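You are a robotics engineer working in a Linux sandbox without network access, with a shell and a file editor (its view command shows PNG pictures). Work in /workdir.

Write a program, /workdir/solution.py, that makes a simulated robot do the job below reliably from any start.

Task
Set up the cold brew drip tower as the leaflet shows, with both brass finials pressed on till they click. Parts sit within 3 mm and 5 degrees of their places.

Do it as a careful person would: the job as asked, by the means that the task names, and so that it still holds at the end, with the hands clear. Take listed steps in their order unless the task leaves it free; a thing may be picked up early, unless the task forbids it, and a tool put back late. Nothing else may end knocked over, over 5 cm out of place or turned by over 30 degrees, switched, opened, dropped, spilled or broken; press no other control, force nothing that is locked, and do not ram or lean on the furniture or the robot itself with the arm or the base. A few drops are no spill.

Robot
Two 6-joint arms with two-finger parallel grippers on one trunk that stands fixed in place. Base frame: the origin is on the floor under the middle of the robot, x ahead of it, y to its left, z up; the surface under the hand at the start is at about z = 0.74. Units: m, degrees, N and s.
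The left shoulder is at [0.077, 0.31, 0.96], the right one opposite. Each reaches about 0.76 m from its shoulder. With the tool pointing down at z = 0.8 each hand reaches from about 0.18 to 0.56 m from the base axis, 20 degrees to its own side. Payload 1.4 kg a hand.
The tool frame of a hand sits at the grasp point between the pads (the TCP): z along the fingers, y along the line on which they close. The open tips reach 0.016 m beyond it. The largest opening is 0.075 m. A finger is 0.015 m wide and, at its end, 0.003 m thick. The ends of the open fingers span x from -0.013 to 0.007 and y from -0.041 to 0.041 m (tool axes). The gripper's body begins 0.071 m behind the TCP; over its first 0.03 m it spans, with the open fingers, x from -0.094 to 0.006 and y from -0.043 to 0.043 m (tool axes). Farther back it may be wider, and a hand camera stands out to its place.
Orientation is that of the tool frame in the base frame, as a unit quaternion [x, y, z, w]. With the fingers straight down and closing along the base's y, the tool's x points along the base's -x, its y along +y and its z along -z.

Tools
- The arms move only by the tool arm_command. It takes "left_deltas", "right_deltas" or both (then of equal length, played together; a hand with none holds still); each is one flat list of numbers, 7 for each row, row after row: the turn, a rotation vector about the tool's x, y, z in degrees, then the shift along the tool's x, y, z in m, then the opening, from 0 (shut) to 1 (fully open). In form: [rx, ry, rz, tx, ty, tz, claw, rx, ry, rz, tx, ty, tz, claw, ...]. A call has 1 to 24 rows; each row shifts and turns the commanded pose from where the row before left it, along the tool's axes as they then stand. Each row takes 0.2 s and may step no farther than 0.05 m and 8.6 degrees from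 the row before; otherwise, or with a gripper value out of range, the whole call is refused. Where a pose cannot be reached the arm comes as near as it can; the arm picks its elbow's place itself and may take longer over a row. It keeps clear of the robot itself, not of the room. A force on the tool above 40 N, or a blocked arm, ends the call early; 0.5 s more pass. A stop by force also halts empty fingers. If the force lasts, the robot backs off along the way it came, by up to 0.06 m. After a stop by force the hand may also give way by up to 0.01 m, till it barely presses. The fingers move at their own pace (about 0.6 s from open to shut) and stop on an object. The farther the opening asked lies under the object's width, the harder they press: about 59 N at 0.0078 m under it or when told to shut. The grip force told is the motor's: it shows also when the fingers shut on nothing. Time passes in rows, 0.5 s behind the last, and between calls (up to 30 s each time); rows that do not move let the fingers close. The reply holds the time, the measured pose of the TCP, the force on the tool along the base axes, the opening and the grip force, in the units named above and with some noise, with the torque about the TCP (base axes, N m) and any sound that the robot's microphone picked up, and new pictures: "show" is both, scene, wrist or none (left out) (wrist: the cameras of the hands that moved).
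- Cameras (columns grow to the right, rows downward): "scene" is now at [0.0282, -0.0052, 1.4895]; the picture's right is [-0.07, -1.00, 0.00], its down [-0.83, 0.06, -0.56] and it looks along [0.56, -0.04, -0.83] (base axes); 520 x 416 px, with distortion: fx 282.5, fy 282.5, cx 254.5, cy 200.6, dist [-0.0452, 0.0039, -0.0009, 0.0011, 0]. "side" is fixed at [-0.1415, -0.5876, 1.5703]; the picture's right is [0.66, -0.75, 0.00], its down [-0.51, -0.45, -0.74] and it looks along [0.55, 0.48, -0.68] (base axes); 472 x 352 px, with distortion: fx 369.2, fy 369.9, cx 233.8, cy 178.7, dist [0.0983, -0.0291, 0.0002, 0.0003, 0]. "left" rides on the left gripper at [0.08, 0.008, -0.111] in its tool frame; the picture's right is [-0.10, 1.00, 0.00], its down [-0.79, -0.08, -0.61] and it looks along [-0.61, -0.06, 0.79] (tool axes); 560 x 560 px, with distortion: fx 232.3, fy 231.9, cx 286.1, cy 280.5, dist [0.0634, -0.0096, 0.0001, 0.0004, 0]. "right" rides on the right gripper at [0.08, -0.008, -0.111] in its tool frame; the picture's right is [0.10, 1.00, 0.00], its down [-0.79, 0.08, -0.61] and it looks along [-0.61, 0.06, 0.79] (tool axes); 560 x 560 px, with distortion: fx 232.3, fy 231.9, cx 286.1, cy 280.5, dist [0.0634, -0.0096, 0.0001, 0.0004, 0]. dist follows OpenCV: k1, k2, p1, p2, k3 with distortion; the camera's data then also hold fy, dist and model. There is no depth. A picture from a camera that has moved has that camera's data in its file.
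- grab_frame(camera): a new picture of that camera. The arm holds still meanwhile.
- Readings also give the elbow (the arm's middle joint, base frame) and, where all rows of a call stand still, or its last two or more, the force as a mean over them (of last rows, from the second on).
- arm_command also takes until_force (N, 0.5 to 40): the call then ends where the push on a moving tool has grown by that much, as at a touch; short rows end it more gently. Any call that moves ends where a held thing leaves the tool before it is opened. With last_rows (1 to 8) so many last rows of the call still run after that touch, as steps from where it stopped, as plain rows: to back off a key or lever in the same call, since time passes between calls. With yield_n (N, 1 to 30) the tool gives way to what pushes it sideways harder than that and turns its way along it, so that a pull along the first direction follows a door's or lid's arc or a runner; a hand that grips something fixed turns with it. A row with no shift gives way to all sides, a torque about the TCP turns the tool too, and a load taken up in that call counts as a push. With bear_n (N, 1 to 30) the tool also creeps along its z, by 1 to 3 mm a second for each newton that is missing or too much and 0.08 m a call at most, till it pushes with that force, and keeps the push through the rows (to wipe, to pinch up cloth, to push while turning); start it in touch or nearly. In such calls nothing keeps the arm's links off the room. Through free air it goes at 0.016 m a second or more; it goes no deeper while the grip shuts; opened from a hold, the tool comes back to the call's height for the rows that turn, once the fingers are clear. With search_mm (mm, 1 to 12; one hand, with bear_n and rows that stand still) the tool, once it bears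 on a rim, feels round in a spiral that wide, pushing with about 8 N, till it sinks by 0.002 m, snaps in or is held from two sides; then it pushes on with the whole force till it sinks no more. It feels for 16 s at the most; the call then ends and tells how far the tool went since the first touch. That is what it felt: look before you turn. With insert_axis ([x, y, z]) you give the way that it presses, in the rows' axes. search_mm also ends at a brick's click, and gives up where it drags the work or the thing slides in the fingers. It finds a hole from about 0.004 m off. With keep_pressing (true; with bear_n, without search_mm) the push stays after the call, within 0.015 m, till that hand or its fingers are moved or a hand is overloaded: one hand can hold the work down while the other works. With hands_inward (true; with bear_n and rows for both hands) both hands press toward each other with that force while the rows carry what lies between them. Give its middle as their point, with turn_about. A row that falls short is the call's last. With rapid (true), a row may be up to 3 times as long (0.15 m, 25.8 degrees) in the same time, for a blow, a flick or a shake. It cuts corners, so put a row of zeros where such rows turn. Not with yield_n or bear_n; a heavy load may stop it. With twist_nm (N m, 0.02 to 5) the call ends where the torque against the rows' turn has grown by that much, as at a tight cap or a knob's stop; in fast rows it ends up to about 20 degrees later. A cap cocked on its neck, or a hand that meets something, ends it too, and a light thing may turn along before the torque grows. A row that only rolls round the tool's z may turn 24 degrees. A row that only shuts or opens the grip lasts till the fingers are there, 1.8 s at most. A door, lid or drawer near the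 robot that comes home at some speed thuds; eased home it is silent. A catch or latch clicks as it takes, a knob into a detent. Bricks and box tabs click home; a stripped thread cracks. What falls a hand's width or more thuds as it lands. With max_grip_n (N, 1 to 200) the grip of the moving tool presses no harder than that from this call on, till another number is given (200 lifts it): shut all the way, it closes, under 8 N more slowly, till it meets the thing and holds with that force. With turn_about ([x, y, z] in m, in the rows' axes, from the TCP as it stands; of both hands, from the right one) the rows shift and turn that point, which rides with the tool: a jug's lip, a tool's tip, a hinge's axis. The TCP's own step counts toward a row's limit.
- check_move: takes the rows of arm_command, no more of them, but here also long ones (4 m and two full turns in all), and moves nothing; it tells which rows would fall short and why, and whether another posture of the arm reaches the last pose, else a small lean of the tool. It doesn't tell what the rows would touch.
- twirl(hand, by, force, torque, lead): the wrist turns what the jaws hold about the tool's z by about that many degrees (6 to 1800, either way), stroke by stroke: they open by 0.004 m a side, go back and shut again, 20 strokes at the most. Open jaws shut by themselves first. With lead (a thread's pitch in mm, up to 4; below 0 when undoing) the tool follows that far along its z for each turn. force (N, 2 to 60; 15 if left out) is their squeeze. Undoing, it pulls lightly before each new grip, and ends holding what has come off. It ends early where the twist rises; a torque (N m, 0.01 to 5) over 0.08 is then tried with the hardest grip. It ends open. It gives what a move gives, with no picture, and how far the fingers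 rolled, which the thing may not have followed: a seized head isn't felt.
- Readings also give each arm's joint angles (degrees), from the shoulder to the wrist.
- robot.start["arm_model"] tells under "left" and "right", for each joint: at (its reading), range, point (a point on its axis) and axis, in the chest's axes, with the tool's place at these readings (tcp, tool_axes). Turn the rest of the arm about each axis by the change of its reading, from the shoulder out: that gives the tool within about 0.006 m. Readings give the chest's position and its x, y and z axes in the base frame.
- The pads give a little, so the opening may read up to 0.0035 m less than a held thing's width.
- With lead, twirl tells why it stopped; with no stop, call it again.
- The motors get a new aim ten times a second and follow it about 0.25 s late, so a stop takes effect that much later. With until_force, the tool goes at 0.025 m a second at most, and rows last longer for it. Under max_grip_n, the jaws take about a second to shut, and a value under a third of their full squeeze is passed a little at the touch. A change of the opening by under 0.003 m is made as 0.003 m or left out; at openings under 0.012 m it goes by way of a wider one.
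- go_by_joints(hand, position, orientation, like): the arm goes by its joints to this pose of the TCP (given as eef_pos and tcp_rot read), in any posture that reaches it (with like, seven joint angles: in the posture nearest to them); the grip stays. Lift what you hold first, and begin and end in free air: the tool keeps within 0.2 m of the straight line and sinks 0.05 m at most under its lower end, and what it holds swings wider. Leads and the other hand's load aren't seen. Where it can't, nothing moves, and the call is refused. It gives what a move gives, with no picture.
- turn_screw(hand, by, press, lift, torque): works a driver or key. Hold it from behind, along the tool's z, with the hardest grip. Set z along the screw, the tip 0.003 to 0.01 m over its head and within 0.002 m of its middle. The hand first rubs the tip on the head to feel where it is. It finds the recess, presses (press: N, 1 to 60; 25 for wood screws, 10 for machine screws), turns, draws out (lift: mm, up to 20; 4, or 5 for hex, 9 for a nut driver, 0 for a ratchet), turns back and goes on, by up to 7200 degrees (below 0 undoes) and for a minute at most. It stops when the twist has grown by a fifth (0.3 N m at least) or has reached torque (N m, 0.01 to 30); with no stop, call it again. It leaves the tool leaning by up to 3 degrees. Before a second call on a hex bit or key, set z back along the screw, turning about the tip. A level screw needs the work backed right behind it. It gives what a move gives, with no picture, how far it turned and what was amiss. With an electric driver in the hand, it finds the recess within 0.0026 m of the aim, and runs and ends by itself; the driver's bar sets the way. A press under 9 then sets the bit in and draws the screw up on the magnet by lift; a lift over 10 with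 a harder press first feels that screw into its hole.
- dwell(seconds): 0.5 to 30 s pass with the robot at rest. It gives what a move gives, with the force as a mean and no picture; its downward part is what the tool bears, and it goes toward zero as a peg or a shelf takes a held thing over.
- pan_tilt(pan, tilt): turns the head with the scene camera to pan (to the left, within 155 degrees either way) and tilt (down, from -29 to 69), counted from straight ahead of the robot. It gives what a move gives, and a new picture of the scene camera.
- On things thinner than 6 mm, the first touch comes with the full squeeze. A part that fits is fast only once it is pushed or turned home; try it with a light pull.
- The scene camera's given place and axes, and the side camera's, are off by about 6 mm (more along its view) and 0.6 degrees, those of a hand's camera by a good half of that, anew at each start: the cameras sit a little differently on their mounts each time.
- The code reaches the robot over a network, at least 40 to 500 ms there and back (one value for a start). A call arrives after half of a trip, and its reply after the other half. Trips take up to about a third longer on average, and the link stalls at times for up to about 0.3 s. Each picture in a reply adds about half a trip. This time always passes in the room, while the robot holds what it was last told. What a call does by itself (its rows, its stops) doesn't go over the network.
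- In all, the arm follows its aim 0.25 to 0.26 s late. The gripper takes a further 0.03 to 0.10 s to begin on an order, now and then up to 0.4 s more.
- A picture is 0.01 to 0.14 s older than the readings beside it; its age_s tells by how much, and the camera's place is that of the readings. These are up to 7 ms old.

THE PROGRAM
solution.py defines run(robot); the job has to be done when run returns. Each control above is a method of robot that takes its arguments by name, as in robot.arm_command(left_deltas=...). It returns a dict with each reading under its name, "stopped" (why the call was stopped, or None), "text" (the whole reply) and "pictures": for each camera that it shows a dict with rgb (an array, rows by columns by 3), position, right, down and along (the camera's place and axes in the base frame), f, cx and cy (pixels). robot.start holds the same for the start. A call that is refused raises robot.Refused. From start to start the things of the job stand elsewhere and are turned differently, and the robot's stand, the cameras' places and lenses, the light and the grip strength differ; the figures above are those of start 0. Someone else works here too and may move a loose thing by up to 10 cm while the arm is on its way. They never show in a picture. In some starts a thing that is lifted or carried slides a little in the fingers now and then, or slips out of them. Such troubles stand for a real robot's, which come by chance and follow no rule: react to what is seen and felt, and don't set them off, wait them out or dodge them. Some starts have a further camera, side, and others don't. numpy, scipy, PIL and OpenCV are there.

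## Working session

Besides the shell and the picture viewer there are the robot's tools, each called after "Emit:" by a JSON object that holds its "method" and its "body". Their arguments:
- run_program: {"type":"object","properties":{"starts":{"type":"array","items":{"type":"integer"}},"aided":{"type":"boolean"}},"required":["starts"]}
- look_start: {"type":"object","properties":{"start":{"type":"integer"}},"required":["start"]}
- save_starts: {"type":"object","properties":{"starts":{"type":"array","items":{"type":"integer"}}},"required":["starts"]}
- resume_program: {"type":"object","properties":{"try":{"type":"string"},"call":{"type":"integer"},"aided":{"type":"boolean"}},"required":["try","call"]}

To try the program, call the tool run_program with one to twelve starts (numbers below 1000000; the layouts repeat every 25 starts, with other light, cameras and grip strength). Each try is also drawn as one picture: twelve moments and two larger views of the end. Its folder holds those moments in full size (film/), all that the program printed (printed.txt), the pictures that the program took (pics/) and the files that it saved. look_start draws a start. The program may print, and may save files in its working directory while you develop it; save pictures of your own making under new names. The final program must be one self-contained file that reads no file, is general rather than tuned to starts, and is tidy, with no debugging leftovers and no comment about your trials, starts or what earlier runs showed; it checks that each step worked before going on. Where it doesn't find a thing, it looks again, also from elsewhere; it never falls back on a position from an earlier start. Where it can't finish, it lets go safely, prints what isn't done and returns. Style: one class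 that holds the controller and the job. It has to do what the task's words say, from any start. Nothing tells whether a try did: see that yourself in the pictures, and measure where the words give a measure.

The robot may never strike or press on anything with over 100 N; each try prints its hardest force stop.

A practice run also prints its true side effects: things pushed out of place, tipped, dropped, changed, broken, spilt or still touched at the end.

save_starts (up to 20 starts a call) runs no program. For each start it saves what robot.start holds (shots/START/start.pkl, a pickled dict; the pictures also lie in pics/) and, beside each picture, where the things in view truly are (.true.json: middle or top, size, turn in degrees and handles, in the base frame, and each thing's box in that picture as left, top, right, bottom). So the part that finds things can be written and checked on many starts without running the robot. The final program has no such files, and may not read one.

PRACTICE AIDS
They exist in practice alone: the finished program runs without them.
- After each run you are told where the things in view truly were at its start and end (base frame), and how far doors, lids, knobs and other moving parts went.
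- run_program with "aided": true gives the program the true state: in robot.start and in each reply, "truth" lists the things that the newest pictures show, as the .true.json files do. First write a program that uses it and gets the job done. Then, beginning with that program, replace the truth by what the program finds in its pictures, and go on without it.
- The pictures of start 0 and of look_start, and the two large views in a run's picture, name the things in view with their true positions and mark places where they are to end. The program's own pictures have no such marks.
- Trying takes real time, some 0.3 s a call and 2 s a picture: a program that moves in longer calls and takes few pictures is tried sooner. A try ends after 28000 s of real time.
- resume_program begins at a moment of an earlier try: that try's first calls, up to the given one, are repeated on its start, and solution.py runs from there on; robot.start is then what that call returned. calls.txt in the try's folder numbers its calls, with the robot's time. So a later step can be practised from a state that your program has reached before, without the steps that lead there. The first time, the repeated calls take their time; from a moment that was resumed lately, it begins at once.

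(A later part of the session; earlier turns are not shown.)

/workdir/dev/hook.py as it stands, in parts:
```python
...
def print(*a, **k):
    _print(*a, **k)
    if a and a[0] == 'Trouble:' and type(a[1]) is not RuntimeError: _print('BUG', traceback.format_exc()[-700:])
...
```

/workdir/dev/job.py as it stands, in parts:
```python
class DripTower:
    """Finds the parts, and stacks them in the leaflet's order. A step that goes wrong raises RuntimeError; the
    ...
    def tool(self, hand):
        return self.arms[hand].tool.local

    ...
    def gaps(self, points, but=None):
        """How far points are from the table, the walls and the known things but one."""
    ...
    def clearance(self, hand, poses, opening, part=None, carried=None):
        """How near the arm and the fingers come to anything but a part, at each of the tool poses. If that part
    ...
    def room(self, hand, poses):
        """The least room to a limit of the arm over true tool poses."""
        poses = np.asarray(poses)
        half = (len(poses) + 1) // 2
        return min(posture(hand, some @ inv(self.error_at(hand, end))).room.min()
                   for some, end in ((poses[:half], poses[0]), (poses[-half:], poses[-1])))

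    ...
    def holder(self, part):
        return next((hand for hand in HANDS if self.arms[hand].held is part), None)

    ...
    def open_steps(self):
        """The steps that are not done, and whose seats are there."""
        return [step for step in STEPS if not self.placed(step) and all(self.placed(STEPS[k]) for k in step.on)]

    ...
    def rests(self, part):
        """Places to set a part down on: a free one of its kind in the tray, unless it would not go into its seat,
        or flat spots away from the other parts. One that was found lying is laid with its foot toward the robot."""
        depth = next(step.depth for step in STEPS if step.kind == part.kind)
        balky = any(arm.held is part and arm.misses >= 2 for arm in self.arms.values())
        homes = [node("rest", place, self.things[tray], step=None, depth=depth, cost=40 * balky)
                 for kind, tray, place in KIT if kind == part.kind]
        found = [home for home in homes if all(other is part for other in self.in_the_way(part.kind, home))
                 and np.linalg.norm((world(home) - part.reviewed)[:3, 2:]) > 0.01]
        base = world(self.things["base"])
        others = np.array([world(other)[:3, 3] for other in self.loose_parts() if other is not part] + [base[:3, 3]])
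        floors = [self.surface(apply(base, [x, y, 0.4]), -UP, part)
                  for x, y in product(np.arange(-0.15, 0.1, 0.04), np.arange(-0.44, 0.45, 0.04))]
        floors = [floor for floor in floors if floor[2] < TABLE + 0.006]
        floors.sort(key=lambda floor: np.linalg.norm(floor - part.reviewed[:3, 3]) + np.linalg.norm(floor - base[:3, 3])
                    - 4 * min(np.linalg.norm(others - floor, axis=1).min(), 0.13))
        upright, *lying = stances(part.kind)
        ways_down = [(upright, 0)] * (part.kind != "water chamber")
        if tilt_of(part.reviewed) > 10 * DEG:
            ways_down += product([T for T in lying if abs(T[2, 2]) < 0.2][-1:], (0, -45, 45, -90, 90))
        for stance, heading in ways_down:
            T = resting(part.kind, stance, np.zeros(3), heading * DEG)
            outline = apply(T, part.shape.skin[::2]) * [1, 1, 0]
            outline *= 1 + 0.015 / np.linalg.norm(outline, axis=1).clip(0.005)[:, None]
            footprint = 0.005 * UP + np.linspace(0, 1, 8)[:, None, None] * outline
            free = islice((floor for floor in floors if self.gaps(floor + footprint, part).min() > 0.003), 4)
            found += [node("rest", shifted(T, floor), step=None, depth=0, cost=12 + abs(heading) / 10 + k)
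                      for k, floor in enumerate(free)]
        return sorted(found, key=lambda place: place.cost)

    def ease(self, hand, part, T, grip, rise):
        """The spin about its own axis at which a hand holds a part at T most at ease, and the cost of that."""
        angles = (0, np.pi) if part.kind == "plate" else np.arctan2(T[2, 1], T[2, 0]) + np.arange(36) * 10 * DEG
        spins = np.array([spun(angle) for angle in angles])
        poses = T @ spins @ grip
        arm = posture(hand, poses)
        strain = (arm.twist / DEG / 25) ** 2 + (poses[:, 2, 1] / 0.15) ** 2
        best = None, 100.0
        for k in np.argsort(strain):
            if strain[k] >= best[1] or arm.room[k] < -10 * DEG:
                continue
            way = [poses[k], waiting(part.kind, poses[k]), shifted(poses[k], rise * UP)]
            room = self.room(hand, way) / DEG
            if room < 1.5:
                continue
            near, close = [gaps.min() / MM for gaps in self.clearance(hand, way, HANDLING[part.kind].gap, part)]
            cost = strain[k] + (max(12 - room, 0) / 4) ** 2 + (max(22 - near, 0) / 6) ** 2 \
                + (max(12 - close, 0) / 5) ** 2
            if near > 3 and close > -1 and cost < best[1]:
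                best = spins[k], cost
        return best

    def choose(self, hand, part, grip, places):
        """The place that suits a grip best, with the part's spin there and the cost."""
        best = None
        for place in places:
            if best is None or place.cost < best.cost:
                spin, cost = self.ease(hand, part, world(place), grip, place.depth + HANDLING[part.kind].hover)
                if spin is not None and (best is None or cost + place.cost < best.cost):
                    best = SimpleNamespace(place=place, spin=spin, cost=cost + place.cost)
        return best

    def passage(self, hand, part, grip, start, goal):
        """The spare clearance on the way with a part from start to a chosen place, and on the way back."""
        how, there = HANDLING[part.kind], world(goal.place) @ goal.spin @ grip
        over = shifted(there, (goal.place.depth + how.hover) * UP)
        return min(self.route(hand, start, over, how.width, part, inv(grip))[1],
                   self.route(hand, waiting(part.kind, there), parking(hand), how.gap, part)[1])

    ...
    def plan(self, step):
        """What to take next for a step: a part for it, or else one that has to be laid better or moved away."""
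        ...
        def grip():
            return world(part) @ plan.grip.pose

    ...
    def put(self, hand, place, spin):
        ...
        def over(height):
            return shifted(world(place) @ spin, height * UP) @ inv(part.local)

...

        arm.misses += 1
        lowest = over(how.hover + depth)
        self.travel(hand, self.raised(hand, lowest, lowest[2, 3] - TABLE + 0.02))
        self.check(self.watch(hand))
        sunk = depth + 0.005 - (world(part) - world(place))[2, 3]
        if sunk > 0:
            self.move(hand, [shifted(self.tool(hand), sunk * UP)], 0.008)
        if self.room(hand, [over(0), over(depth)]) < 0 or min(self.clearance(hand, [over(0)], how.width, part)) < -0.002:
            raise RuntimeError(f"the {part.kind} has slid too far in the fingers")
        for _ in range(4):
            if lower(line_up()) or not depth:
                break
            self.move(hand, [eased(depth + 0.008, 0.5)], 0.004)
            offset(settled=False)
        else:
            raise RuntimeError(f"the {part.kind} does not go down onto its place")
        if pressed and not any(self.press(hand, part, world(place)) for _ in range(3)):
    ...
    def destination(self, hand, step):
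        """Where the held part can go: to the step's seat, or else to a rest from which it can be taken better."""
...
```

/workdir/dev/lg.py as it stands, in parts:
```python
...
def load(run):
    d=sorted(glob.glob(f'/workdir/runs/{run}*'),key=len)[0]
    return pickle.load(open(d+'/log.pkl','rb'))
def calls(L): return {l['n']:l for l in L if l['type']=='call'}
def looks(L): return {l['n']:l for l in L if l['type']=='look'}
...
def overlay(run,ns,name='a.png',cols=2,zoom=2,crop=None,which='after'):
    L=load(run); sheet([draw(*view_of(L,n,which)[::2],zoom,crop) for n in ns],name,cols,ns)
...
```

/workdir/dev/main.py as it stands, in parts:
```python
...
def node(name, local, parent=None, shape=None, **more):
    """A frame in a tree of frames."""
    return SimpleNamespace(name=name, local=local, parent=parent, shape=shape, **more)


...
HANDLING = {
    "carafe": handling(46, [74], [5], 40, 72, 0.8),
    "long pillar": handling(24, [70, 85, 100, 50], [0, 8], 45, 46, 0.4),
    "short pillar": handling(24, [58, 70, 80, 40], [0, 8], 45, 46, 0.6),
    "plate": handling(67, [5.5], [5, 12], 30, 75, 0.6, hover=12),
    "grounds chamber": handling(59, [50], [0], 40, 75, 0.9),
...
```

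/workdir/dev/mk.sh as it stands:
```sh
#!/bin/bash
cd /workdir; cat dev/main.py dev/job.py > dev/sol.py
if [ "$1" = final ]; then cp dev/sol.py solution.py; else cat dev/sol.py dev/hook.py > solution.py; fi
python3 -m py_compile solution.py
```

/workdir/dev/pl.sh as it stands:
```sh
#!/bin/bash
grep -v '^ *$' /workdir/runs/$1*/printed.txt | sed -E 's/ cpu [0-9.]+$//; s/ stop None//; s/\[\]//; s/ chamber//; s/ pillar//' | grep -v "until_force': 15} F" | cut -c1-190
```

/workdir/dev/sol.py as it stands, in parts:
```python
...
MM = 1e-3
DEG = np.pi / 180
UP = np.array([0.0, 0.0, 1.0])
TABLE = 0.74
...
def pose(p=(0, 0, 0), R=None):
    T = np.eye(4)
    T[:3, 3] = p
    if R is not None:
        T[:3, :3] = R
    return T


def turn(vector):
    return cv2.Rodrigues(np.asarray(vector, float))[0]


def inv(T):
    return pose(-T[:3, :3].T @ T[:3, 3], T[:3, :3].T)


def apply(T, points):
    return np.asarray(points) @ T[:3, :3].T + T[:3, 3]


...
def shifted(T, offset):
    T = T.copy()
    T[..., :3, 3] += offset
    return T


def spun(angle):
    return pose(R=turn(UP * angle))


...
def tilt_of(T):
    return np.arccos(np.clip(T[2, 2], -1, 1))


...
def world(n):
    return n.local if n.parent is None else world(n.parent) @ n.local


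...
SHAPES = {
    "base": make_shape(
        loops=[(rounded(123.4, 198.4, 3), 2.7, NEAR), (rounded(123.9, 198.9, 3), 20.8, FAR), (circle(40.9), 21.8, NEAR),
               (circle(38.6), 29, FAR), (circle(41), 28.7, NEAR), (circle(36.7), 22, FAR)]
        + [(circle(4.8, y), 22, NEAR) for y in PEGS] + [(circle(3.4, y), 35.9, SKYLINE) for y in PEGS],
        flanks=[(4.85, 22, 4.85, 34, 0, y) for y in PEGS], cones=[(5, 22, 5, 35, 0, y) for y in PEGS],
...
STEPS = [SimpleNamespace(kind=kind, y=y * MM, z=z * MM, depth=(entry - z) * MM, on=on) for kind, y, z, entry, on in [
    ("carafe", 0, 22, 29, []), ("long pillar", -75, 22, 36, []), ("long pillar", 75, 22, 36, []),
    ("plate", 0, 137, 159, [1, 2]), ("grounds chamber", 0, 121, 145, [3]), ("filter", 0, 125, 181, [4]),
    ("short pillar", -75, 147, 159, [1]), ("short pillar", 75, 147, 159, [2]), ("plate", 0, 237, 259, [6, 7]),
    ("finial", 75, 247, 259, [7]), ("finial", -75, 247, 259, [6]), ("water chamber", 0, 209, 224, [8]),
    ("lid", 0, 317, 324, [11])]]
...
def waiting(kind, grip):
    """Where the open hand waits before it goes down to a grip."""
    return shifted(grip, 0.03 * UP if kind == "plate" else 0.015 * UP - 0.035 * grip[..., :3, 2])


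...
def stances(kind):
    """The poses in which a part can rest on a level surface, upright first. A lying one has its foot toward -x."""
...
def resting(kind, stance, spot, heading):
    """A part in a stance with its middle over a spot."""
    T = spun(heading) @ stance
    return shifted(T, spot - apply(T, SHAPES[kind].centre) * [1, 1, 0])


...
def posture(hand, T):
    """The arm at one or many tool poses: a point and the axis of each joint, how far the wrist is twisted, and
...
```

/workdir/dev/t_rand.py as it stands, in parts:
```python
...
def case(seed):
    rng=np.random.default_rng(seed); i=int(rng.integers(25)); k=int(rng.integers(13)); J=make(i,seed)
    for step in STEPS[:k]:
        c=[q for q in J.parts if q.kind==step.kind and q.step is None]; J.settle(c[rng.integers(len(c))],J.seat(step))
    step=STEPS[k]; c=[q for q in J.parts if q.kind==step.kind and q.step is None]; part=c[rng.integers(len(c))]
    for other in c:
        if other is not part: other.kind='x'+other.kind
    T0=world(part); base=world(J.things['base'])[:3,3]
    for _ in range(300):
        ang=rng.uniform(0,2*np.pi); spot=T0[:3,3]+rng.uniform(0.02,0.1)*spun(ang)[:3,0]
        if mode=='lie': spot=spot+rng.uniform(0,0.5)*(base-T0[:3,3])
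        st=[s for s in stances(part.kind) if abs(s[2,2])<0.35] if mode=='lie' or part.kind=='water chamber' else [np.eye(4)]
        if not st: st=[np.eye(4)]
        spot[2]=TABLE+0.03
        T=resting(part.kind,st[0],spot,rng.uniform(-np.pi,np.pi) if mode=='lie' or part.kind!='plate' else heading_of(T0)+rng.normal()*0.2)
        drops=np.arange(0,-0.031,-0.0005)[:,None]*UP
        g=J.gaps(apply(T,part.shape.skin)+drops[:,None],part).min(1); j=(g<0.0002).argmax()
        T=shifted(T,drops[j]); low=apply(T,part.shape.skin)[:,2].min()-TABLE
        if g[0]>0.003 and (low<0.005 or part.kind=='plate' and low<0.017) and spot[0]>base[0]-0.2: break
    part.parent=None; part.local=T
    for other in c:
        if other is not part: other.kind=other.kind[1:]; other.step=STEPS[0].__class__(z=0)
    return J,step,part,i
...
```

Emit:
{"method": "run_program", "body": {"starts": [45,46,48,57], "aided": true}}

```text
start 45: the program ran to its end; ended at 168 s after 74 calls; force stops 0; side effects: none; picture: runs/021_start45/film.png
truly, at the start (base frame, m): drip tower base middle [0.46, -0.077, 0.758], turned -83.0 degrees; long pillar middle [0.565, 0.273, 0.812], turned -88.0 degrees; long pillar middle [0.567, 0.213, 0.812], turned -88.0 degrees; holder plate middle [0.358, 0.177, 0.761], turned -88.0 degrees; short pillar middle [0.569, 0.153, 0.8], turned -88.0 degrees; short pillar middle [0.57, 0.093, 0.8], turned -88.0 degrees; holder plate middle [0.473, 0.18, 0.761], turned -88.0 degrees; small carafe middle [0.525, -0.385, 0.786], turned -90.0 degrees; grounds chamber middle [0.43, -0.26, 0.774], turned -90.0 degrees; stem filter middle [0.43, -0.345, 0.783], turned -90.0 degrees; water chamber middle [0.525, -0.265, 0.803], turned -90.0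 degrees; chamber lid middle [0.43, -0.428, 0.76], turned -90.0 degrees; brass finial middle [0.355, -0.3, 0.758], turned -90.0 degrees; brass finial middle [0.355, -0.38, 0.758], turned -90.0 degrees; tower glass tray middle [0.45, -0.34, 0.762], turned -90.0 degrees; tower frame tray middle [0.453, 0.18, 0.748], turned -88.0 degrees
truly, at the end (base frame, m): drip tower base middle [0.46, -0.077, 0.758], turned -83.0 degrees; long pillar middle [0.226, 0.39, 0.752], turned -71.0 degrees; long pillar middle [0.567, 0.213, 0.812], turned -88.0 degrees; holder plate middle [0.358, 0.177, 0.761], turned -88.0 degrees; short pillar middle [0.569, 0.153, 0.8], turned -88.0 degrees; short pillar middle [0.57, 0.093, 0.8], turned -88.0 degrees; holder plate middle [0.473, 0.18, 0.761], turned -88.0 degrees; small carafe middle [0.461, -0.077, 0.804], turned -48.0 degrees; grounds chamber middle [0.43, -0.26, 0.774], turned -90.0 degrees; stem filter middle [0.43, -0.345, 0.783], turned -90.0 degrees; water chamber middle [0.525, -0.265, 0.803], turned -90.0 degrees; chamber lid middle [0.43, -0.428, 0.76], turned -90.0 degrees; brass finial middle [0.355, -0.3, 0.758], turned -90.0 degrees; brass finial middle [0.355, -0.38, 0.758], turned -90.0 degrees; tower glass tray middle [0.45, -0.34, 0.762], turned -90.0 degrees; tower frame tray middle [0.453, 0.18, 0.748], turned -88.0 degrees

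start 46: the program ran to its end; ended at 831 s after 412 calls; force stops 0; side effects: none; picture: runs/021_start46/film.png
truly, at the start (base frame, m): drip tower base middle [0.494, -0.036, 0.758], turned -91.0 degrees; long pillar middle [0.609, 0.322, 0.812], turned -91.0 degrees; long pillar middle [0.609, 0.262, 0.812], turned -91.0 degrees; holder plate middle [0.399, 0.234, 0.761], turned -91.0 degrees; short pillar middle [0.608, 0.202, 0.8], turned -91.0 degrees; short pillar middle [0.608, 0.142, 0.8], turned -91.0 degrees; holder plate middle [0.514, 0.233, 0.761], turned -91.0 degrees; small carafe middle [0.579, -0.33, 0.786], turned -87.0 degrees; grounds chamber middle [0.477, -0.211, 0.774], turned -87.0 degrees; stem filter middle [0.482, -0.296, 0.783], turned -87.0 degrees; water chamber middle [0.572, -0.21, 0.803], turned -87.0 degrees; chamber lid middle [0.486, -0.379, 0.76], turned -87.0 degrees; brass finial middle [0.404, -0.255, 0.758], turned -87.0 degrees; brass finial middle [0.409, -0.335, 0.758], turned -87.0 degrees; tower glass tray middle [0.501, -0.29, 0.762], turned -87.0 degrees; tower frame tray middle [0.494, 0.234, 0.748], turned -91.0 degrees
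truly, at the end (base frame, m): drip tower base middle [0.494, -0.036, 0.758], turned -91.0 degrees; long pillar middle [0.496, 0.039, 0.831], turned -122.0 degrees; long pillar middle [0.493, -0.111, 0.831], turned -126.0 degrees; holder plate middle [0.398, 0.219, 0.761], turned -92.0 degrees; short pillar middle [0.529, 0.246, 0.756], turned -92.0 degrees; short pillar middle [0.493, -0.111, 0.943], turned -115.0 degrees; holder plate middle [0.495, -0.036, 0.882], turned -91.0 degrees; small carafe middle [0.494, -0.035, 0.804], turned -59.0 degrees; grounds chamber middle [0.495, -0.035, 0.891], turned -72.0 degrees; stem filter middle [0.496, -0.035, 0.905], turned -58.0 degrees; water chamber middle [0.572, -0.21, 0.803], turned -87.0 degrees; chamber lid middle [0.486, -0.379, 0.76], turned -87.0 degrees; brass finial middle [0.404, -0.255, 0.758], turned -87.0 degrees; brass finial middle [0.409, -0.335, 0.758], turned -87.0 degrees; tower glass tray middle [0.501, -0.29, 0.762], turned -87.0 degrees; tower frame tray middle [0.493, 0.217, 0.748], turned -92.0 degrees

start 48: the program ran to its end; ended at 1102 s after 624 calls; force stops 0; side effects: none; picture: runs/021_start48/film.png
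truly, at the start (base frame, m): drip tower base middle [0.445, -0.029, 0.758], turned -88.0 degrees; long pillar middle [0.556, 0.316, 0.812], turned -92.0 degrees; long pillar middle [0.554, 0.256, 0.812], turned -92.0 degrees; holder plate middle [0.343, 0.233, 0.761], turned -92.0 degrees; short pillar middle [0.552, 0.196, 0.8], turned -92.0 degrees; short pillar middle [0.55, 0.136, 0.8], turned -92.0 degrees; holder plate middle [0.458, 0.229, 0.761], turned -92.0 degrees; small carafe middle [0.525, -0.335, 0.786], turned -90.0 degrees; grounds chamber middle [0.43, -0.21, 0.774], turned -90.0 degrees; stem filter middle [0.43, -0.295, 0.783], turned -90.0 degrees; water chamber middle [0.525, -0.215, 0.803], turned -90.0 degrees; chamber lid middle [0.43, -0.378, 0.76], turned -90.0 degrees; brass finial middle [0.355, -0.25, 0.758], turned -90.0 degrees; brass finial middle [0.355, -0.33, 0.758], turned -90.0 degrees; tower glass tray middle [0.45, -0.29, 0.762], turned -90.0 degrees; tower frame tray middle [0.438, 0.23, 0.748], turned -92.0 degrees
truly, at the end (base frame, m): drip tower base middle [0.445, -0.029, 0.758], turned -88.0 degrees; long pillar middle [0.448, -0.104, 0.83], turned -148.0 degrees; long pillar middle [0.442, 0.046, 0.83], turned -59.0 degrees; holder plate middle [0.445, -0.029, 0.982], turned -88.0 degrees; short pillar middle [0.442, 0.046, 0.943], turned 109.0 degrees; short pillar middle [0.448, -0.104, 0.943], turned -122.0 degrees; holder plate middle [0.445, -0.029, 0.882], turned -88.0 degrees; small carafe middle [0.445, -0.029, 0.804], turned -46.0 degrees; grounds chamber middle [0.445, -0.028, 0.891], turned -72.0 degrees; stem filter middle [0.446, -0.028, 0.904], turned -57.0 degrees; water chamber middle [0.445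, -0.03, 1.006], turned -64.0 degrees; chamber lid middle [0.444, -0.029, 1.072], turned -44.0 degrees; brass finial middle [0.442, 0.046, 1.002], turned -69.0 degrees; brass finial middle [0.448, -0.104, 1.002], turned -41.0 degrees; tower glass tray middle [0.45, -0.29, 0.762], turned -90.0 degrees; tower frame tray middle [0.438, 0.229, 0.748], turned -92.0 degrees

start 57: the program ran to its end; ended at 287 s after 141 calls; force stops 0; side effects: none; picture: runs/021_start57/film.png
truly, at the start (base frame, m): drip tower base middle [0.496, -0.02, 0.758], turned -89.0 degrees; long pillar middle [0.607, 0.328, 0.812], turned -90.0 degrees; long pillar middle [0.608, 0.268, 0.812], turned -90.0 degrees; holder plate middle [0.398, 0.237, 0.761], turned -90.0 degrees; short pillar middle [0.608, 0.208, 0.8], turned -90.0 degrees; short pillar middle [0.609, 0.148, 0.8], turned -90.0 degrees; holder plate middle [0.513, 0.237, 0.761], turned -90.0 degrees; small carafe middle [0.582, -0.33, 0.786], turned -86.0 degrees; grounds chamber middle [0.479, -0.211, 0.774], turned -86.0 degrees; stem filter middle [0.484, -0.296, 0.783], turned -86.0 degrees; water chamber middle [0.574, -0.21, 0.803], turned -86.0 degrees; chamber lid middle [0.49, -0.379, 0.76], turned -86.0 degrees; brass finial middle [0.407, -0.256, 0.758], turned -86.0 degrees; brass finial middle [0.412, -0.336, 0.758], turned -86.0 degrees; tower frame tray middle [0.493, 0.237, 0.748], turned -90.0 degrees; tower glass tray middle [0.504, -0.29, 0.762], turned -86.0 degrees
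truly, at the end (base frame, m): drip tower base middle [0.496, -0.02, 0.758], turned -89.0 degrees; long pillar middle [0.285, 0.407, 0.752], turned -74.0 degrees; long pillar middle [0.497, -0.095, 0.83], turned -130.0 degrees; holder plate middle [0.398, 0.237, 0.761], turned -90.0 degrees; short pillar middle [0.608, 0.208, 0.8], turned -90.0 degrees; short pillar middle [0.609, 0.148, 0.8], turned -90.0 degrees; holder plate middle [0.513, 0.238, 0.761], turned -90.0 degrees; small carafe middle [0.495, -0.02, 0.804], turned -47.0 degrees; grounds chamber middle [0.479, -0.211, 0.774], turned -86.0 degrees; stem filter middle [0.484, -0.296, 0.783], turned -86.0 degrees; water chamber middle [0.574, -0.21, 0.803], turned -86.0 degrees; chamber lid middle [0.49, -0.379, 0.76], turned -86.0 degrees; brass finial middle [0.407, -0.256, 0.758], turned -86.0 degrees; brass finial middle [0.412, -0.336, 0.758], turned -86.0 degrees; tower glass tray middle [0.504, -0.29, 0.762], turned -86.0 degrees; tower frame tray middle [0.493, 0.237, 0.748], turned -90.0 degrees
```

```bash
cd /workdir; python3 dev/sumry.py 021 | cut -c1-200
```

```text
021_start45  caR40:9 loL45:6 snaps 0
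      DROPPED #52 {'kind': 'long pillar', 'by': (0, -2, 44), 'turn': (1, -3, 0)}
     #52 Trouble: test drop
     #59 Trouble: the long pillar has slid too far in the fingers
     #59 Trouble: there is no place to set the long pillar down
     #59 Trouble: there is no place to set the long pillar down
     #59 Trouble: there is no place to set the long pillar down
     #59 Trouble: there is no place to set the long pillar down
      Not done: long pillar, long pillar, plate, grounds chamber, filter, short pillar, short pillar, plate, finial, finial, water chamber, lid
      #59 long pillar 0 slid [2.2 0.2 3.3] [ 2.3 38.9 -2.4]
021_start46  caR40:12 loL45:6 loL60:13 loL50:11 plL28:14 grR45:14 fiR40:20 shL45:6 shL55:11 shL-60:5 shL-70:5 shL-50:5 shL-60:5 shL-70:5 shL-50:2 snaps 0
      DROPPED #58 {'kind': 'long pillar', 'by': (4, 6, 57), 'turn': (5, 0, 0)}
     #58 Trouble: test drop
        search 19 candidates worth 0.63 mean 0.68 cpu 1 607 272 744
      FOUND #66 long pillar 1 at 607 272 813 tilt 0 top toward -157 worth 0.63 seated False | true ([0.609, 0.262, 0.812], 0, -93.0) rel -3 0 1
      DROPPED #265 {'kind': 'short pillar', 'by': (-5, -1, 46), 'turn': (-1, -2, 0)}
     #265 Trouble: test drop
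        search 97 candidates worth 0.66 mean 0.71 cpu 3 584 272 754
      FOUND #274 short pillar 2 at 529 271 755 tilt 90 top toward -179 worth 0.66 seated False | true ([0.529, 0.263, 0.756], 90, -90.0) rel -2 -2 -1
     #316 Trouble: the short pillar is not between the fingers
        search 43 candidates worth 0.69 mean 0.73 cpu 2 584 270 756
      FOUND #324 short pillar 2 at 528 270 756 tilt 90 top toward 179 worth 0.69 seated False | true ([0.529, 0.259, 0.756], 90, -91.0) rel -3 0 -0
     #336 Trouble: the short pillar is not between the fingers
        search 43 candidates worth 0.76 mean 0.81 cpu 2 584 268 755
      FOUND #344 short pillar 2 at 528 269 755 tilt 90 top toward 179 worth 0.76 seated False | true ([0.529, 0.256, 0.756], 90, -91.0) rel -3 1 -1
     #356 Trouble: the short pillar is not between the fingers
        search 30 candidates worth 0.76 mean 0.81 cpu 2 584 265 756
      FOUND #364 short pillar 2 at 528 267 755 tilt 90 top toward 179 worth 0.76 seated False | true ([0.529, 0.252, 0.756], 90, -91.0) rel -3 1 -1
     #376 Trouble: the short pillar is not between the fingers
        search 30 candidates worth 0.75 mean 0.80 cpu 2 584 264 756
      FOUND #384 short pillar 2 at 528 265 755 tilt 90 top toward 179 worth 0.75 seated False | true ([0.529, 0.249, 0.756], 90, -92.0) rel -3 1 -1
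     #396 Trouble: the short pillar is not between the fingers
        search 17 candidates worth 0.70 mean 0.75 cpu 1 584 262 755
      FOUND #405 short pillar 2 at 528 263 755 tilt 90 top toward 178 worth 0.70 seated False | true ([0.529, 0.246, 0.756], 90, -92.0) rel -4 -0 -1
     #410 Trouble: the short pillar is not where it should be
      Not done: short pillar, plate, finial, finial, water chamber, lid
021_start48  caR40:6 caR25:11 loL45:6 loL60:14 loL-50:6 loL-40:10 plL28:12 grR40:13 fiR40:6 fiR25:21 shL45:6 shL55:13 shL130:8 shL85:10 plL30:13 fiR45:12 fiR40:10 waR50:13 liR40:5 liR50:8 liR40:12 sna
      DROPPED #26 {'kind': 'carafe', 'by': (-9, 0, 87), 'turn': (-5, 6, 0)}
     #26 Trouble: test drop
        search 108 candidates worth 0.64 mean 0.67 cpu 5 486 -312 745
      FOUND #33 carafe 6 at 485 -312 787 tilt 1 top toward -166 worth 0.64 seated False | true ([0.489, -0.322, 0.786], 0, -84.0) rel 0 -0 1
      DROPPED #77 {'kind': 'long pillar', 'by': (-4, 6, 33), 'turn': (-1, 0, 0)}
     #77 Trouble: test drop
        search 71 candidates worth 0.68 mean 0.72 cpu 3 562 291 756
      FOUND #84 long pillar 1 at 506 330 756 tilt 90 top toward 145 worth 0.68 seated False | true ([0.509, 0.32, 0.756], 90, 55.0) rel 1 1 -0
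     #130 Trouble: the left arm was stopped: stopped in row 13 (left hand): the held thing left the tool; the commanded pose is now the measured one
        search 82 candidates worth 0.73 mean 0.78 cpu 3 512 238 778
      FOUND #138 long pillar 1 at 445 252 777 tilt 90 top toward 168 worth 0.73 seated False | true ([0.448, 0.242, 0.778], 90, 78.0) rel 0 1 -1
      DROPPED #247 {'kind': 'filter', 'by': (1, 1, 34), 'turn': (-4, -2, 0)}
     #247 Trouble: test drop
        search 56 candidates worth 0.79 mean 0.87 cpu 2 431 -278 744
      FOUND #256 filter 8 at 431 -278 783 tilt 0 top toward 163 worth 0.79 seated False | true ([0.434, -0.287, 0.783], 0, -86.0) rel -0 -0 0
      DROPPED #323 {'kind': 'short pillar', 'by': (9, 0, 63), 'turn': (0, 0, 0)}
     #323 Trouble: test drop
        search 71 candidates worth 0.69 mean 0.78 cpu 2 579 231 764
      FOUND #331 short pillar 2 at 631 213 757 tilt 97 top toward -19 worth 0.69 seated False | true ([0.634, 0.202, 0.756], 98, 55.0) rel -0 1 1
      REST #376 390 141 755 tilt 90 cost 12.0
     #560 Trouble: the right arm was stopped: stopped in row 4 (right hand): the held thing left the tool; the commanded pose is now the measured one
        search 17 candidates worth 0.56 mean 0.62 cpu 1 425 -370 744
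      FOUND #567 lid 10 at 425 -370 760 tilt 0 top toward 25 worth 0.56 seated False | true ([0.427, -0.377, 0.761], 0, -89.0) rel -0 -1 -1
      DROPPED #581 {'kind': 'lid', 'by': (1, 0, 96), 'turn': (-6, 0, 0)}
     #581 Trouble: test drop
        search 69 candidates worth 0.57 mean 0.62 cpu 3 426 -360 744
        search 17 candidates worth 0.44 mean 0.49 cpu 1 612 -224 803
      FOUND #592 lid 10 at 427 -360 760 tilt 0 top toward -21 worth 0.57 seated False | true ([0.428, -0.368, 0.761], 0, -92.0) rel -0 -1 -1
      #95 long pillar 0 slid [13.9 -0.2 10.4] [-0.   0.2  0. ]
      #211 grounds chamber 7 slid [15.9  0.  19. ] [-0.1  0.4  0. ]
021_start57  caR40:10 loL45:10 loL60:20 loL140:4 snaps 0
      DROPPED #54 {'kind': 'long pillar', 'by': (3, -4, 42), 'turn': (1, -4, 0)}
     #54 Trouble: test drop
        search 71 candidates worth 0.48 mean 0.53 cpu 3 612 333 767
        search 19 candidates worth 0.49 mean 0.52 cpu 1 612 332 766
        search 19 candidates worth 0.20 mean 0.21 cpu 1 615 362 751
      FOUND #69 long pillar 0 at 672 301 757 tilt 97 top toward -28 worth 0.49 seated False | true ([0.675, 0.296, 0.758], 98, -122.0) rel -0 -1 -1
     #127 Trouble: there is no place to set the long pillar down
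     #127 Trouble: there is no place to set the long pillar down
     #127 Trouble: there is no place to set the long pillar down
     #127 Trouble: there is no place to set the long pillar down
     #127 Trouble: there is no place to set the long pillar down
     #127 Trouble: there is no place to set the long pillar down
      Not done: long pillar, plate, grounds chamber, filter, short pillar, short pillar, plate, finial, finial, water chamber, lid
      #88 long pillar 1 slid [ 0.2 -0.  -0. ] [ 0.1  2.3 -0.2]
```

```bash
cd /workdir; dev/pl.sh 021_start46 | awk '/PLAN #30/{f=1} /#324 /{f=0} f' | cut -c1-170; dev/pl.sh 021_start57 | awk '/PLAN #11/{f=1} f' | head -12| cut -c1-170; ls runs/021_start57/*.pkl runs/021_start45/*.pkl | xargs -n1 basename | tr '\n' ' '; python3 - <<'EOF'
import sys; sys.path.insert(0,'/workdir/dev')
from lg import *
L=load('021_start46'); print([n for n in looks(L) if 300<n<320])
overlay('021_start46',[n for n in looks(L) if 305<n<316][-2:],cols=2,zoom=2,crop=(100,100,460,460))
EOF
```

```text
PLAN #305 t530.2 short 2 left pitch -60 at 0 0 58 az 1->79 to seat cost 41.4
 #307 look l scene 0.80 dhand 0.3 0.9 0.8 short 2 m 0.81/129
 #309 look l scene 0.81 dhand -1.5 -1.2 0.2 short 2 m 0.81/125
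 #311 look l scene 0.76 dhand 0.8 -1.0 -0.3 short 2 m 0.70/131
  #313 t553.8 left {'max_grip_n': 200} F [0.1, 0.2, 0.7] open 30.7 grip 54.0 
  #314 t555.0 left {'max_grip_n': 6} F [-0.6, 0.7, 0.2] open 31.3 grip 8.7 
  #315 t556.3 left {} F [1.0, -0.4, -0.7] open 35.3 grip 0.0 
  #316 t557.7 left {} F [0.8, 0.1, 0.5] open 46.3 grip 0.0 
Trouble: the short is not between the fingers
REVIEW #317 lost ['short 2']
 #321 look l scene 0.78 dhand 0.9 3.1 -0.4 short 2 m 0.00/0
PLAN #117 t223.7 long 0 left pitch 140 at 0 0 70 az -28->-0 to rest cost 43.3
 #119 look l scene 0.80 dhand -0.5 -0.8 -0.1 long 0 m 0.60/148
 #121 look l scene 0.76 dhand 0.7 -0.7 0.2 long 0 m 0.51/135
 #123 look l scene 0.77 dhand -0.4 0.4 0.5 long 0 m 0.62/130
  #125 t249.1 left {'max_grip_n': 200} F [3.9, -0.1, 0.3] open 22.6 grip 60.4 
 #127 look l scene 0.82 dhand -0.2 -0.4 -1.4 long 0 m 0.71/73 slid -1.0 0.1 0.3 -0.0 -0.2 -0.0
Trouble: there is no place to set the long down
REVIEW #128 lost 
Trouble: there is no place to set the long down
REVIEW #130 lost 
Trouble: there is no place to set the long down
REVIEW #131 lost 
log.pkl state10.pkl state36.pkl state53.pkl state60.pkl state63.pkl state64.pkl state65.pkl log.pkl state10.pkl state115.pkl state128.pkl state130.pkl state131.pkl state132.pkl state133.pkl state38.pkl state55.pkl [303, 307, 309, 311]
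```

View /workdir/v/a.png

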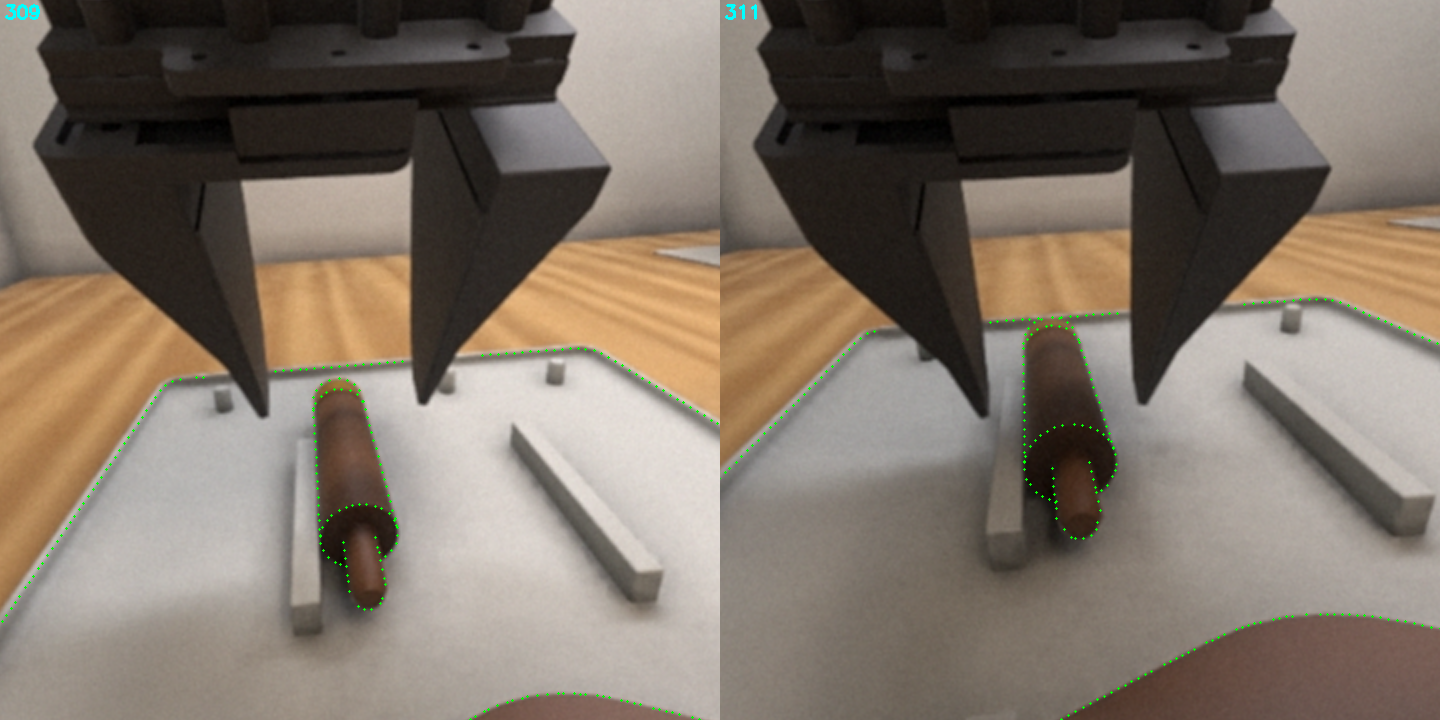

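```bash
cd /workdir; cat > dev/st.py <<'EOF'
import sys; sys.path.insert(0,'/workdir/dev')
from lg import *
import time
def state(run,n):
    J=DripTower.__new__(DripTower); J.__dict__.update(pickle.load(open(f'/workdir/runs/{run}/state{n}.pkl','rb')))
    for t in list(J.things.values())+J.parts: t.shape=SHAPES[t.kind]
    for t in J.parts: t.step=t.step and STEPS[STEPS.index(t.step)]
    J.state=[c for k,c in calls(load(run)).items() if k<=n and 'left_opening' in c['rep']][-1]['rep']
    return J
EOF
cat > /tmp/a.py <<'EOF'
import sys; sys.path.insert(0,'/workdir/dev')
from st import *
for run,n in (('021_start57',130),('021_start45',63)):
    J=state(run,n); hand='left'; part=J.arms[hand].held; grip=inv(part.local)
    print(run,'grip in part',grip[:3,3]/MM,'pitch',np.arctan2(grip[0,2],-grip[2,2])/DEG,'tilt',tilt_of(part.reviewed)/DEG)
    for place in J.rests(part)[:30:2]:
        T=world(place); spin,cost=J.ease(hand,part,T,grip,0.02)
        angles=np.arctan2(T[2,1],T[2,0])+np.arange(36)*10*DEG; poses=T@np.array([spun(a) for a in angles])@grip; arm=posture(hand,poses); strain=(arm.twist/DEG/25)**2+(poses[:,2,1]/.15)**2; k=strain.argmin()
        way=[poses[k],waiting(part.kind,poses[k]),shifted(poses[k],.02*UP)]
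        print(T[:3,3]/MM,place.cost,round(tilt_of(T)/DEG),'cost',round(cost),'strain',round(strain[k]),'room',round(J.room(hand,way)/DEG),[round(g.min()/MM,1) for g in J.clearance(hand,way,.046,part)], spin is not None and round(J.passage(hand,part,grip,J.tool(hand),SimpleNamespace(place=place,spin=spin))/MM))
EOF
python3 /tmp/a.py
```

```text
021_start57 grip in part [-1.7 -0.1 62.3] pitch 139.7219425212052 tilt 123.97826359551408
[604.3 331.6 744. ] 0 0 cost 100 strain 0 room -45 [np.float64(-140.1), np.float64(-3.8)] False
[381.6  61.  740. ] 12.0 0 cost 100 strain 0 room -79 [np.float64(-144.2), np.float64(-2.0)] False
[341.6  60.  740. ] 13.0 0 cost 100 strain 0 room -86 [np.float64(-144.1), np.float64(1.3)] False
[342.6  20.1 740. ] 14.0 0 cost 100 strain 0 room -80 [np.float64(-144.3), np.float64(1.3)] False
[382.6  21.  740. ] 15.0 0 cost 100 strain 0 room -73 [np.float64(-144.1), np.float64(1.3)] False
[293.3 108.3 752. ] 16.5 90 cost 100 strain 0 room 22 [np.float64(2.0), np.float64(-1.0)] False
[294.3  68.4 752. ] 17.5 90 cost 100 strain 0 room 28 [np.float64(2.0), np.float64(-1.0)] False
[295.2  28.4 752. ] 18.5 90 cost 100 strain 0 room 35 [np.float64(2.0), np.float64(-1.0)] False
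[296.2 -11.6 752. ] 19.5 90 cost 100 strain 0 room 43 [np.float64(2.0), np.float64(-1.0)] False
[342.6  88.3 752. ] 21.0 90 cost 100 strain 6 room 44 [np.float64(-8.0), np.float64(-1.0)] False
[382.6  89.3 752. ] 22.0 90 cost 100 strain 7 room 43 [np.float64(-23.5), np.float64(-1.0)] False
[343.6  48.4 752. ] 23.0 90 cost 100 strain 5 room 47 [np.float64(-8.0), np.float64(-1.0)] False
[344.5   8.4 752. ] 24.0 90 cost 100 strain 4 room 50 [np.float64(-0.9), np.float64(-1.0)] False
021_start45 grip in part [-2.8 -0.4 72.5] pitch 84.31609664732693 tilt 68.45877855609129
[570.5 274.1 744. ] 0 0 cost 100 strain 0 room -3 [np.float64(-23.6), np.float64(18.7)] False
[238.5 -15.6 752. ] 12.0 90 cost 100 strain 3 room 29 [np.float64(22.3), np.float64(-1.3)] False
[243.5 -55.3 752. ] 13.0 90 cost 100 strain 3 room 21 [np.float64(15.5), np.float64(-1.3)] False
[248.6 -95.  752. ] 14.0 90 cost 100 strain 4 room 4 [np.float64(9.7), np.float64(-1.3)] False
[233.1 346.6 752. ] 15.0 90 cost 100 strain 0 room 47 [np.float64(51.4), np.float64(-1.3)] False
[ 263.5 -103.6  752. ] 16.5 90 cost 100 strain 12 room -64 [np.float64(-285.3), np.float64(-70.7)] False
[218.4 253.5 752. ] 17.5 90 cost 100 strain 2 room 38 [np.float64(52.5), np.float64(-1.3)] False
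[ 268.5 -143.3  752. ] 18.5 90 cost 100 strain 11 room -61 [np.float64(-285.3), np.float64(-70.7)] False
[253.1 298.2 752. ] 19.5 90 cost 100 strain 1 room 47 [np.float64(65.0), np.float64(-1.3)] False
[ 311.8 -123.6  752. ] 21.0 90 cost 100 strain 2 room -64 [np.float64(-285.0), np.float64(-70.7)] False
[ 351.5 -118.6  752. ] 22.0 90 cost 100 strain 3 room -62 [np.float64(-285.0), np.float64(-70.7)] False
[271.7 193.8 752. ] 23.0 90 cost 100 strain 10 room 27 [np.float64(56.6), np.float64(-1.3)] False
[266.7 233.5 752. ] 24.0 90 cost 100 strain 8 room 28 [np.float64(63.7), np.float64(-1.3)] False
```

```bash
cd /workdir; python3 - <<'EOF'
s=open('dev/job.py').read()
a=s.index('    def ease(self'); b=s.index('    def choose(self')
s=s[:a]+'''    def ease(self, hand, part, T, grip, rise):
        """The spin about its own axis at which a hand holds a part at T most at ease, and the cost of that. Once
        the part is in the hand, less room will do."""
        how, slack = HANDLING[part.kind], 4 * bool(self.holder(part))
        angles = (0, np.pi) if part.kind == "plate" else np.arctan2(T[2, 1], T[2, 0]) + np.arange(36) * 10 * DEG
        spins = np.array([spun(angle) for angle in angles])
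        poses = T @ spins @ grip
        arm = posture(hand, poses)
        strain = (arm.twist / DEG / 25) ** 2 + (poses[:, 2, 1] / 0.15) ** 2
        best = None, 100.0
        for k in np.argsort(strain):
            if strain[k] >= best[1] or arm.room[k] < -10 * DEG:
                continue
            way = [poses[k], waiting(part.kind, poses[k]), shifted(poses[k], rise * UP)]
            room = self.room(hand, way) / DEG
            if room < 1.5 - slack / 3:
                continue
            near, close = [gaps.min() / MM for gaps in self.clearance(hand, way, how.gap, part)]
            close = min(close, self.clearance(hand, way[:1], how.width, part)[1][0] / MM)
            cost = strain[k] + (max(12 - room, 0) / 4) ** 2 + (max(22 - near, 0) / 6) ** 2 \\
                + (max(12 - close, 0) / 5) ** 2
            if near > 3 - slack and close > -1 - slack and cost < best[1]:
                best = spins[k], cost
        return best

'''+s[b:]
s=s.replace("""        ways_down = [(upright, 0)] * (part.kind != "water chamber")
        if tilt_of(part.reviewed) > 10 * DEG:
            ways_down += product([T for T in lying if abs(T[2, 2]) < 0.2][-1:], (0, -45, 45, -90, 90))
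        for stance, heading in ways_down:""","""        ways_down = [(upright, 0, 0)] * (part.kind != "water chamber")
        if tilt_of(part.reviewed) > 10 * DEG:
            ways_down += product([T for T in lying if abs(T[2, 2]) < 0.2][-1:], (0, -45, 45, -90, 90),
                                 (0, 8) if self.holder(part) else (0,))
        for stance, heading, drop in ways_down:""")
s=s.replace("""            found += [node("rest", shifted(T, floor), step=None, depth=0, cost=12 + abs(heading) / 10 + k)
                      for k, floor in enumerate(free)]""","""            found += [node("rest", shifted(T, floor + drop * MM * UP), step=None, depth=0,
                           cost=12 + abs(heading) / 10 + 2 * drop + k) for k, floor in enumerate(free)]""")
s=s.replace("""        if self.room(hand, [over(0), over(depth)]) < 0 or min(self.clearance(hand, [over(0)], how.width, part)) < -0.002:
""","""        if place.step and (self.room(hand, [over(0), over(depth)]) < 0
                           or min(self.clearance(hand, [over(0)], how.width, part)) < -0.002):
""")
open('dev/job.py','w').write(s)
m=open('dev/main.py').read()
m=m.replace("[70, 85, 100, 50]","[70, 85, 100, 50, 25]").replace("[58, 70, 80, 40]","[58, 70, 80, 40, 20]")
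open('dev/main.py','w').write(m)
EOF
dev/mk.sh; cat > /tmp/a.py <<'EOF'
import sys; sys.path.insert(0,'/workdir/dev')
from st import *
for run,n in (('021_start57',130),('021_start45',63)):
    J=state(run,n); g=J.destination('left',J.open_steps()[0]); print(run,world(g.place)[:3,3]/MM,g.place.cost,g.cost)
import os
ns=sorted(int(f[5:-4]) for f in os.listdir('/workdir/runs/021_start46') if f.startswith('state')); print(ns)
J=state('021_start46',[n for n in ns if 290<n<310][0]); p=J.plan(J.open_steps()[0]); print(p.hand,p.grip.pitch/DEG,p.grip.point,p.cost,p.goal.place.name)
EOF
python3 /tmp/a.py; export OMP_NUM_THREADS=1; (timeout 500 python3 dev/t_plan.py $(seq 0 12) > /tmp/tp1.txt 2>&1 &) ; timeout 500 python3 dev/t_plan.py $(seq 13 24) > /tmp/tp2.txt; sleep 15; cat /tmp/tp1.txt /tmp/tp2.txt | cut -c1-130 | awk 'NR%3==0 || /NONE|!/'
```

```text
021_start57 [391.4 142.8 755. ] 15.0 31.617613649375098
021_start45 [238.5 -15.6 752. ] 12.0 22.098028625050862
[10, 42, 59, 99, 129, 165, 201, 249, 266, 303, 317, 337, 357, 377, 397]
left -59.99999999999999 [0. 0. 0.] 48.43910705777882 seat
2  caR40:0 loL45:1 loL50:0 plL28:5 grR40:0 fiR45:2 shL45:0 shL45:0 plL32:6 fiL45:11 fiR45:6 waR55:0 liR55:7 16s
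5  caR40:0 loL45:1 loL50:0 plL28:6 grR40:0 fiR40:2 shL45:0 shL45:0 plL28:6 fiR40:7 fiR40:7 waR50:0 liR45:1 13s
8  caR40:0 loL50:1 loL50:0 plL30:5 grR40:0 fiR40:2 shL45:0 shL45:0 plL28:5 fiL45:11 fiR45:6 waR55:0 liR55:7 19s
11  caR40:0 loL45:1 loL50:0 plL28:8 grR40:0 fiR40:2 shL45:0 shL45:0 plR18:17 fiR30:10 fiR25:11 waR50:0 liR40:0 14s
15  caR40:0 loL55:2 loL50:0 plR35:13 grR40:0 fiR40:2 shL60:4 shL45:0 plR25:13 fiR45:6 fiR45:6 waR50:0 liR40:0 17s
18  caR40:0 loL50:1 loL50:0 plL35:8 grR40:0 fiR40:2 shL55:1 shL45:0 plR25:15 fiR45:6 fiR40:7 waR50:0 liR40:0 14s
21  caR40:0 loL45:1 loL50:0 plL28:6 grR40:0 fiR40:2 shL45:0 shL45:0 plL35:7 fiR45:6 fiR45:6 waR50:0 liR45:1 15s
24  caR40:0 loL45:1 loL50:0 plL30:8 grR40:0 fiR40:2 shL55:1 shL45:0 plR25:15 fiR45:6 fiR45:6 waR50:0 liR40:0 16s
```

```bash
cd /workdir; python3 - <<'EOF'
t=open('dev/t_rand.py').read()
t=t.replace("k=int(rng.integers(13));","k=int(rng.choice([1,2,6,7])) if mode=='pillar' else int(rng.choice([5,9,10,11,11,12,0,4])) if mode=='fall' else int(rng.integers(13));")
t=t.replace("    for _ in range(300):\n","""    for _ in range(300):
        if mode in ('pillar','fall'):
            ang=rng.uniform(0,2*np.pi); spot=T0[:3,3]+rng.uniform(0.3,1.1)*2*part.shape.radius*spun(ang)[:3,0]; spot[2]=TABLE+0.06
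            st=[s for s in stances(part.kind) if abs(s[2,2])<0.5] or [np.eye(4)]; best=None; hd=ang+rng.normal()*0.3+np.pi*(rng.uniform()<0.15)
            for tl in range(-20,21,4):
                P=resting(part.kind,pose(R=turn([0,tl*DEG,0]))@st[0],spot,hd); P=shifted(P,(TABLE+0.08-apply(P,part.shape.centre)[2])*UP)
                drops=np.arange(0,-0.075,-0.0005)[:,None]*UP; g=J.gaps(apply(P,part.shape.skin)+drops[:,None],part).min(1); j=(g<0.0002).argmax(); P=shifted(P,drops[j])
                if best is None or apply(P,part.shape.centre)[2]<best[0]: best=apply(P,part.shape.centre)[2],P
            T=best[1]
            if best[0]<TABLE+(0.04 if mode=='pillar' else apply(st[0],part.shape.centre)[2]+0.012): break
            continue
""")
open('dev/t_rand.py','w').write(t)
EOF
export OMP_NUM_THREADS=1; (timeout 570 python3 dev/t_rand.py pillar 0 30 > /tmp/r1.txt 2>&1 &) ; timeout 570 python3 dev/t_rand.py fall 30 60 > /tmp/r2.txt 2>&1; cat /tmp/r1.txt /tmp/r2.txt | cut -c1-170
```

```text
0 L21 short pillar 2 [669. 202. 752.] tilt 90 to 12: L130:59>rest16 L100:21>seat 19s
1 L11 short pillar 2 [531. 149. 765.] tilt 98 to -11: L120:49>rest22 L80:18>seat 33s
2 L20 long pillar 1 [566. 197. 778.] tilt 102 to 72: L70:40>seat 9s
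3 L20 long pillar 0 [588. 235. 762.] tilt 90 to -79: short pillar 3 L45:13>rest12 L90:59>seat 115s
4 L18 short pillar 2 [597. 124. 764.] tilt 98 to 29: L130:45>rest12 L85:18>seat 28s
34 L1 filter 8 [ 459. -305.  765.] tilt 100 to 98: R130:57>rest12 R120:41>rest12 R120:41>rest12 R120:41>rest12 29s
36 L9 finial 12 [ 354. -412.  763.] tilt 106 to 148: R-90:54>rest22 R60:23>seat 15s
38 L6 water chamber 9 [ 639. -105.  769.] tilt 90 to 42: NONE 5s
39 L24 water chamber 9 [ 563. -231.  769.] tilt 90 to 90: NONE 28s
41 L16 grounds chamber 7 [ 414. -254.  763.] tilt 65 to 23: NONE 15s
42 L2 carafe 6 [ 722. -312.  786.] tilt 106 to 166: R-70:58>seat 2s
44 L16 filter 8 [ 331. -346.  765.] tilt 96 to 160: R-100:55>rest21 R75:30>seat 10s
46 L12 grounds chamber 7 [ 468. -251.  785.] tilt 101 to -132: R-50:45>seat 2s
50 L19 carafe 6 [ 618. -364.  792.] tilt 110 to -84: R120:45>rest12 R65:9>seat 2s
51 L9 grounds chamber 7 [ 441. -290.  768.] tilt 81 to 86: filter 8 R35:13>rest12 R130:65>rest20 R130:39>rest14 R130:36>rest12 39s
52 L24 water chamber 9 [ 590. -326.  769.] tilt 90 to 14: NONE 4s
53 L18 filter 8 [ 382. -349.  765.] tilt 100 to 100: R85:28>seat 4s
54 L7 finial 11 [ 401. -253.  754.] tilt 90 to -130: R-40:49>rest0 R45:6>seat 9s
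55 L24 carafe 6 [ 538. -462.  789.] tilt 106 to -22: R130:37>rest16 R60:5>seat 2s
bad 6 of 30
```

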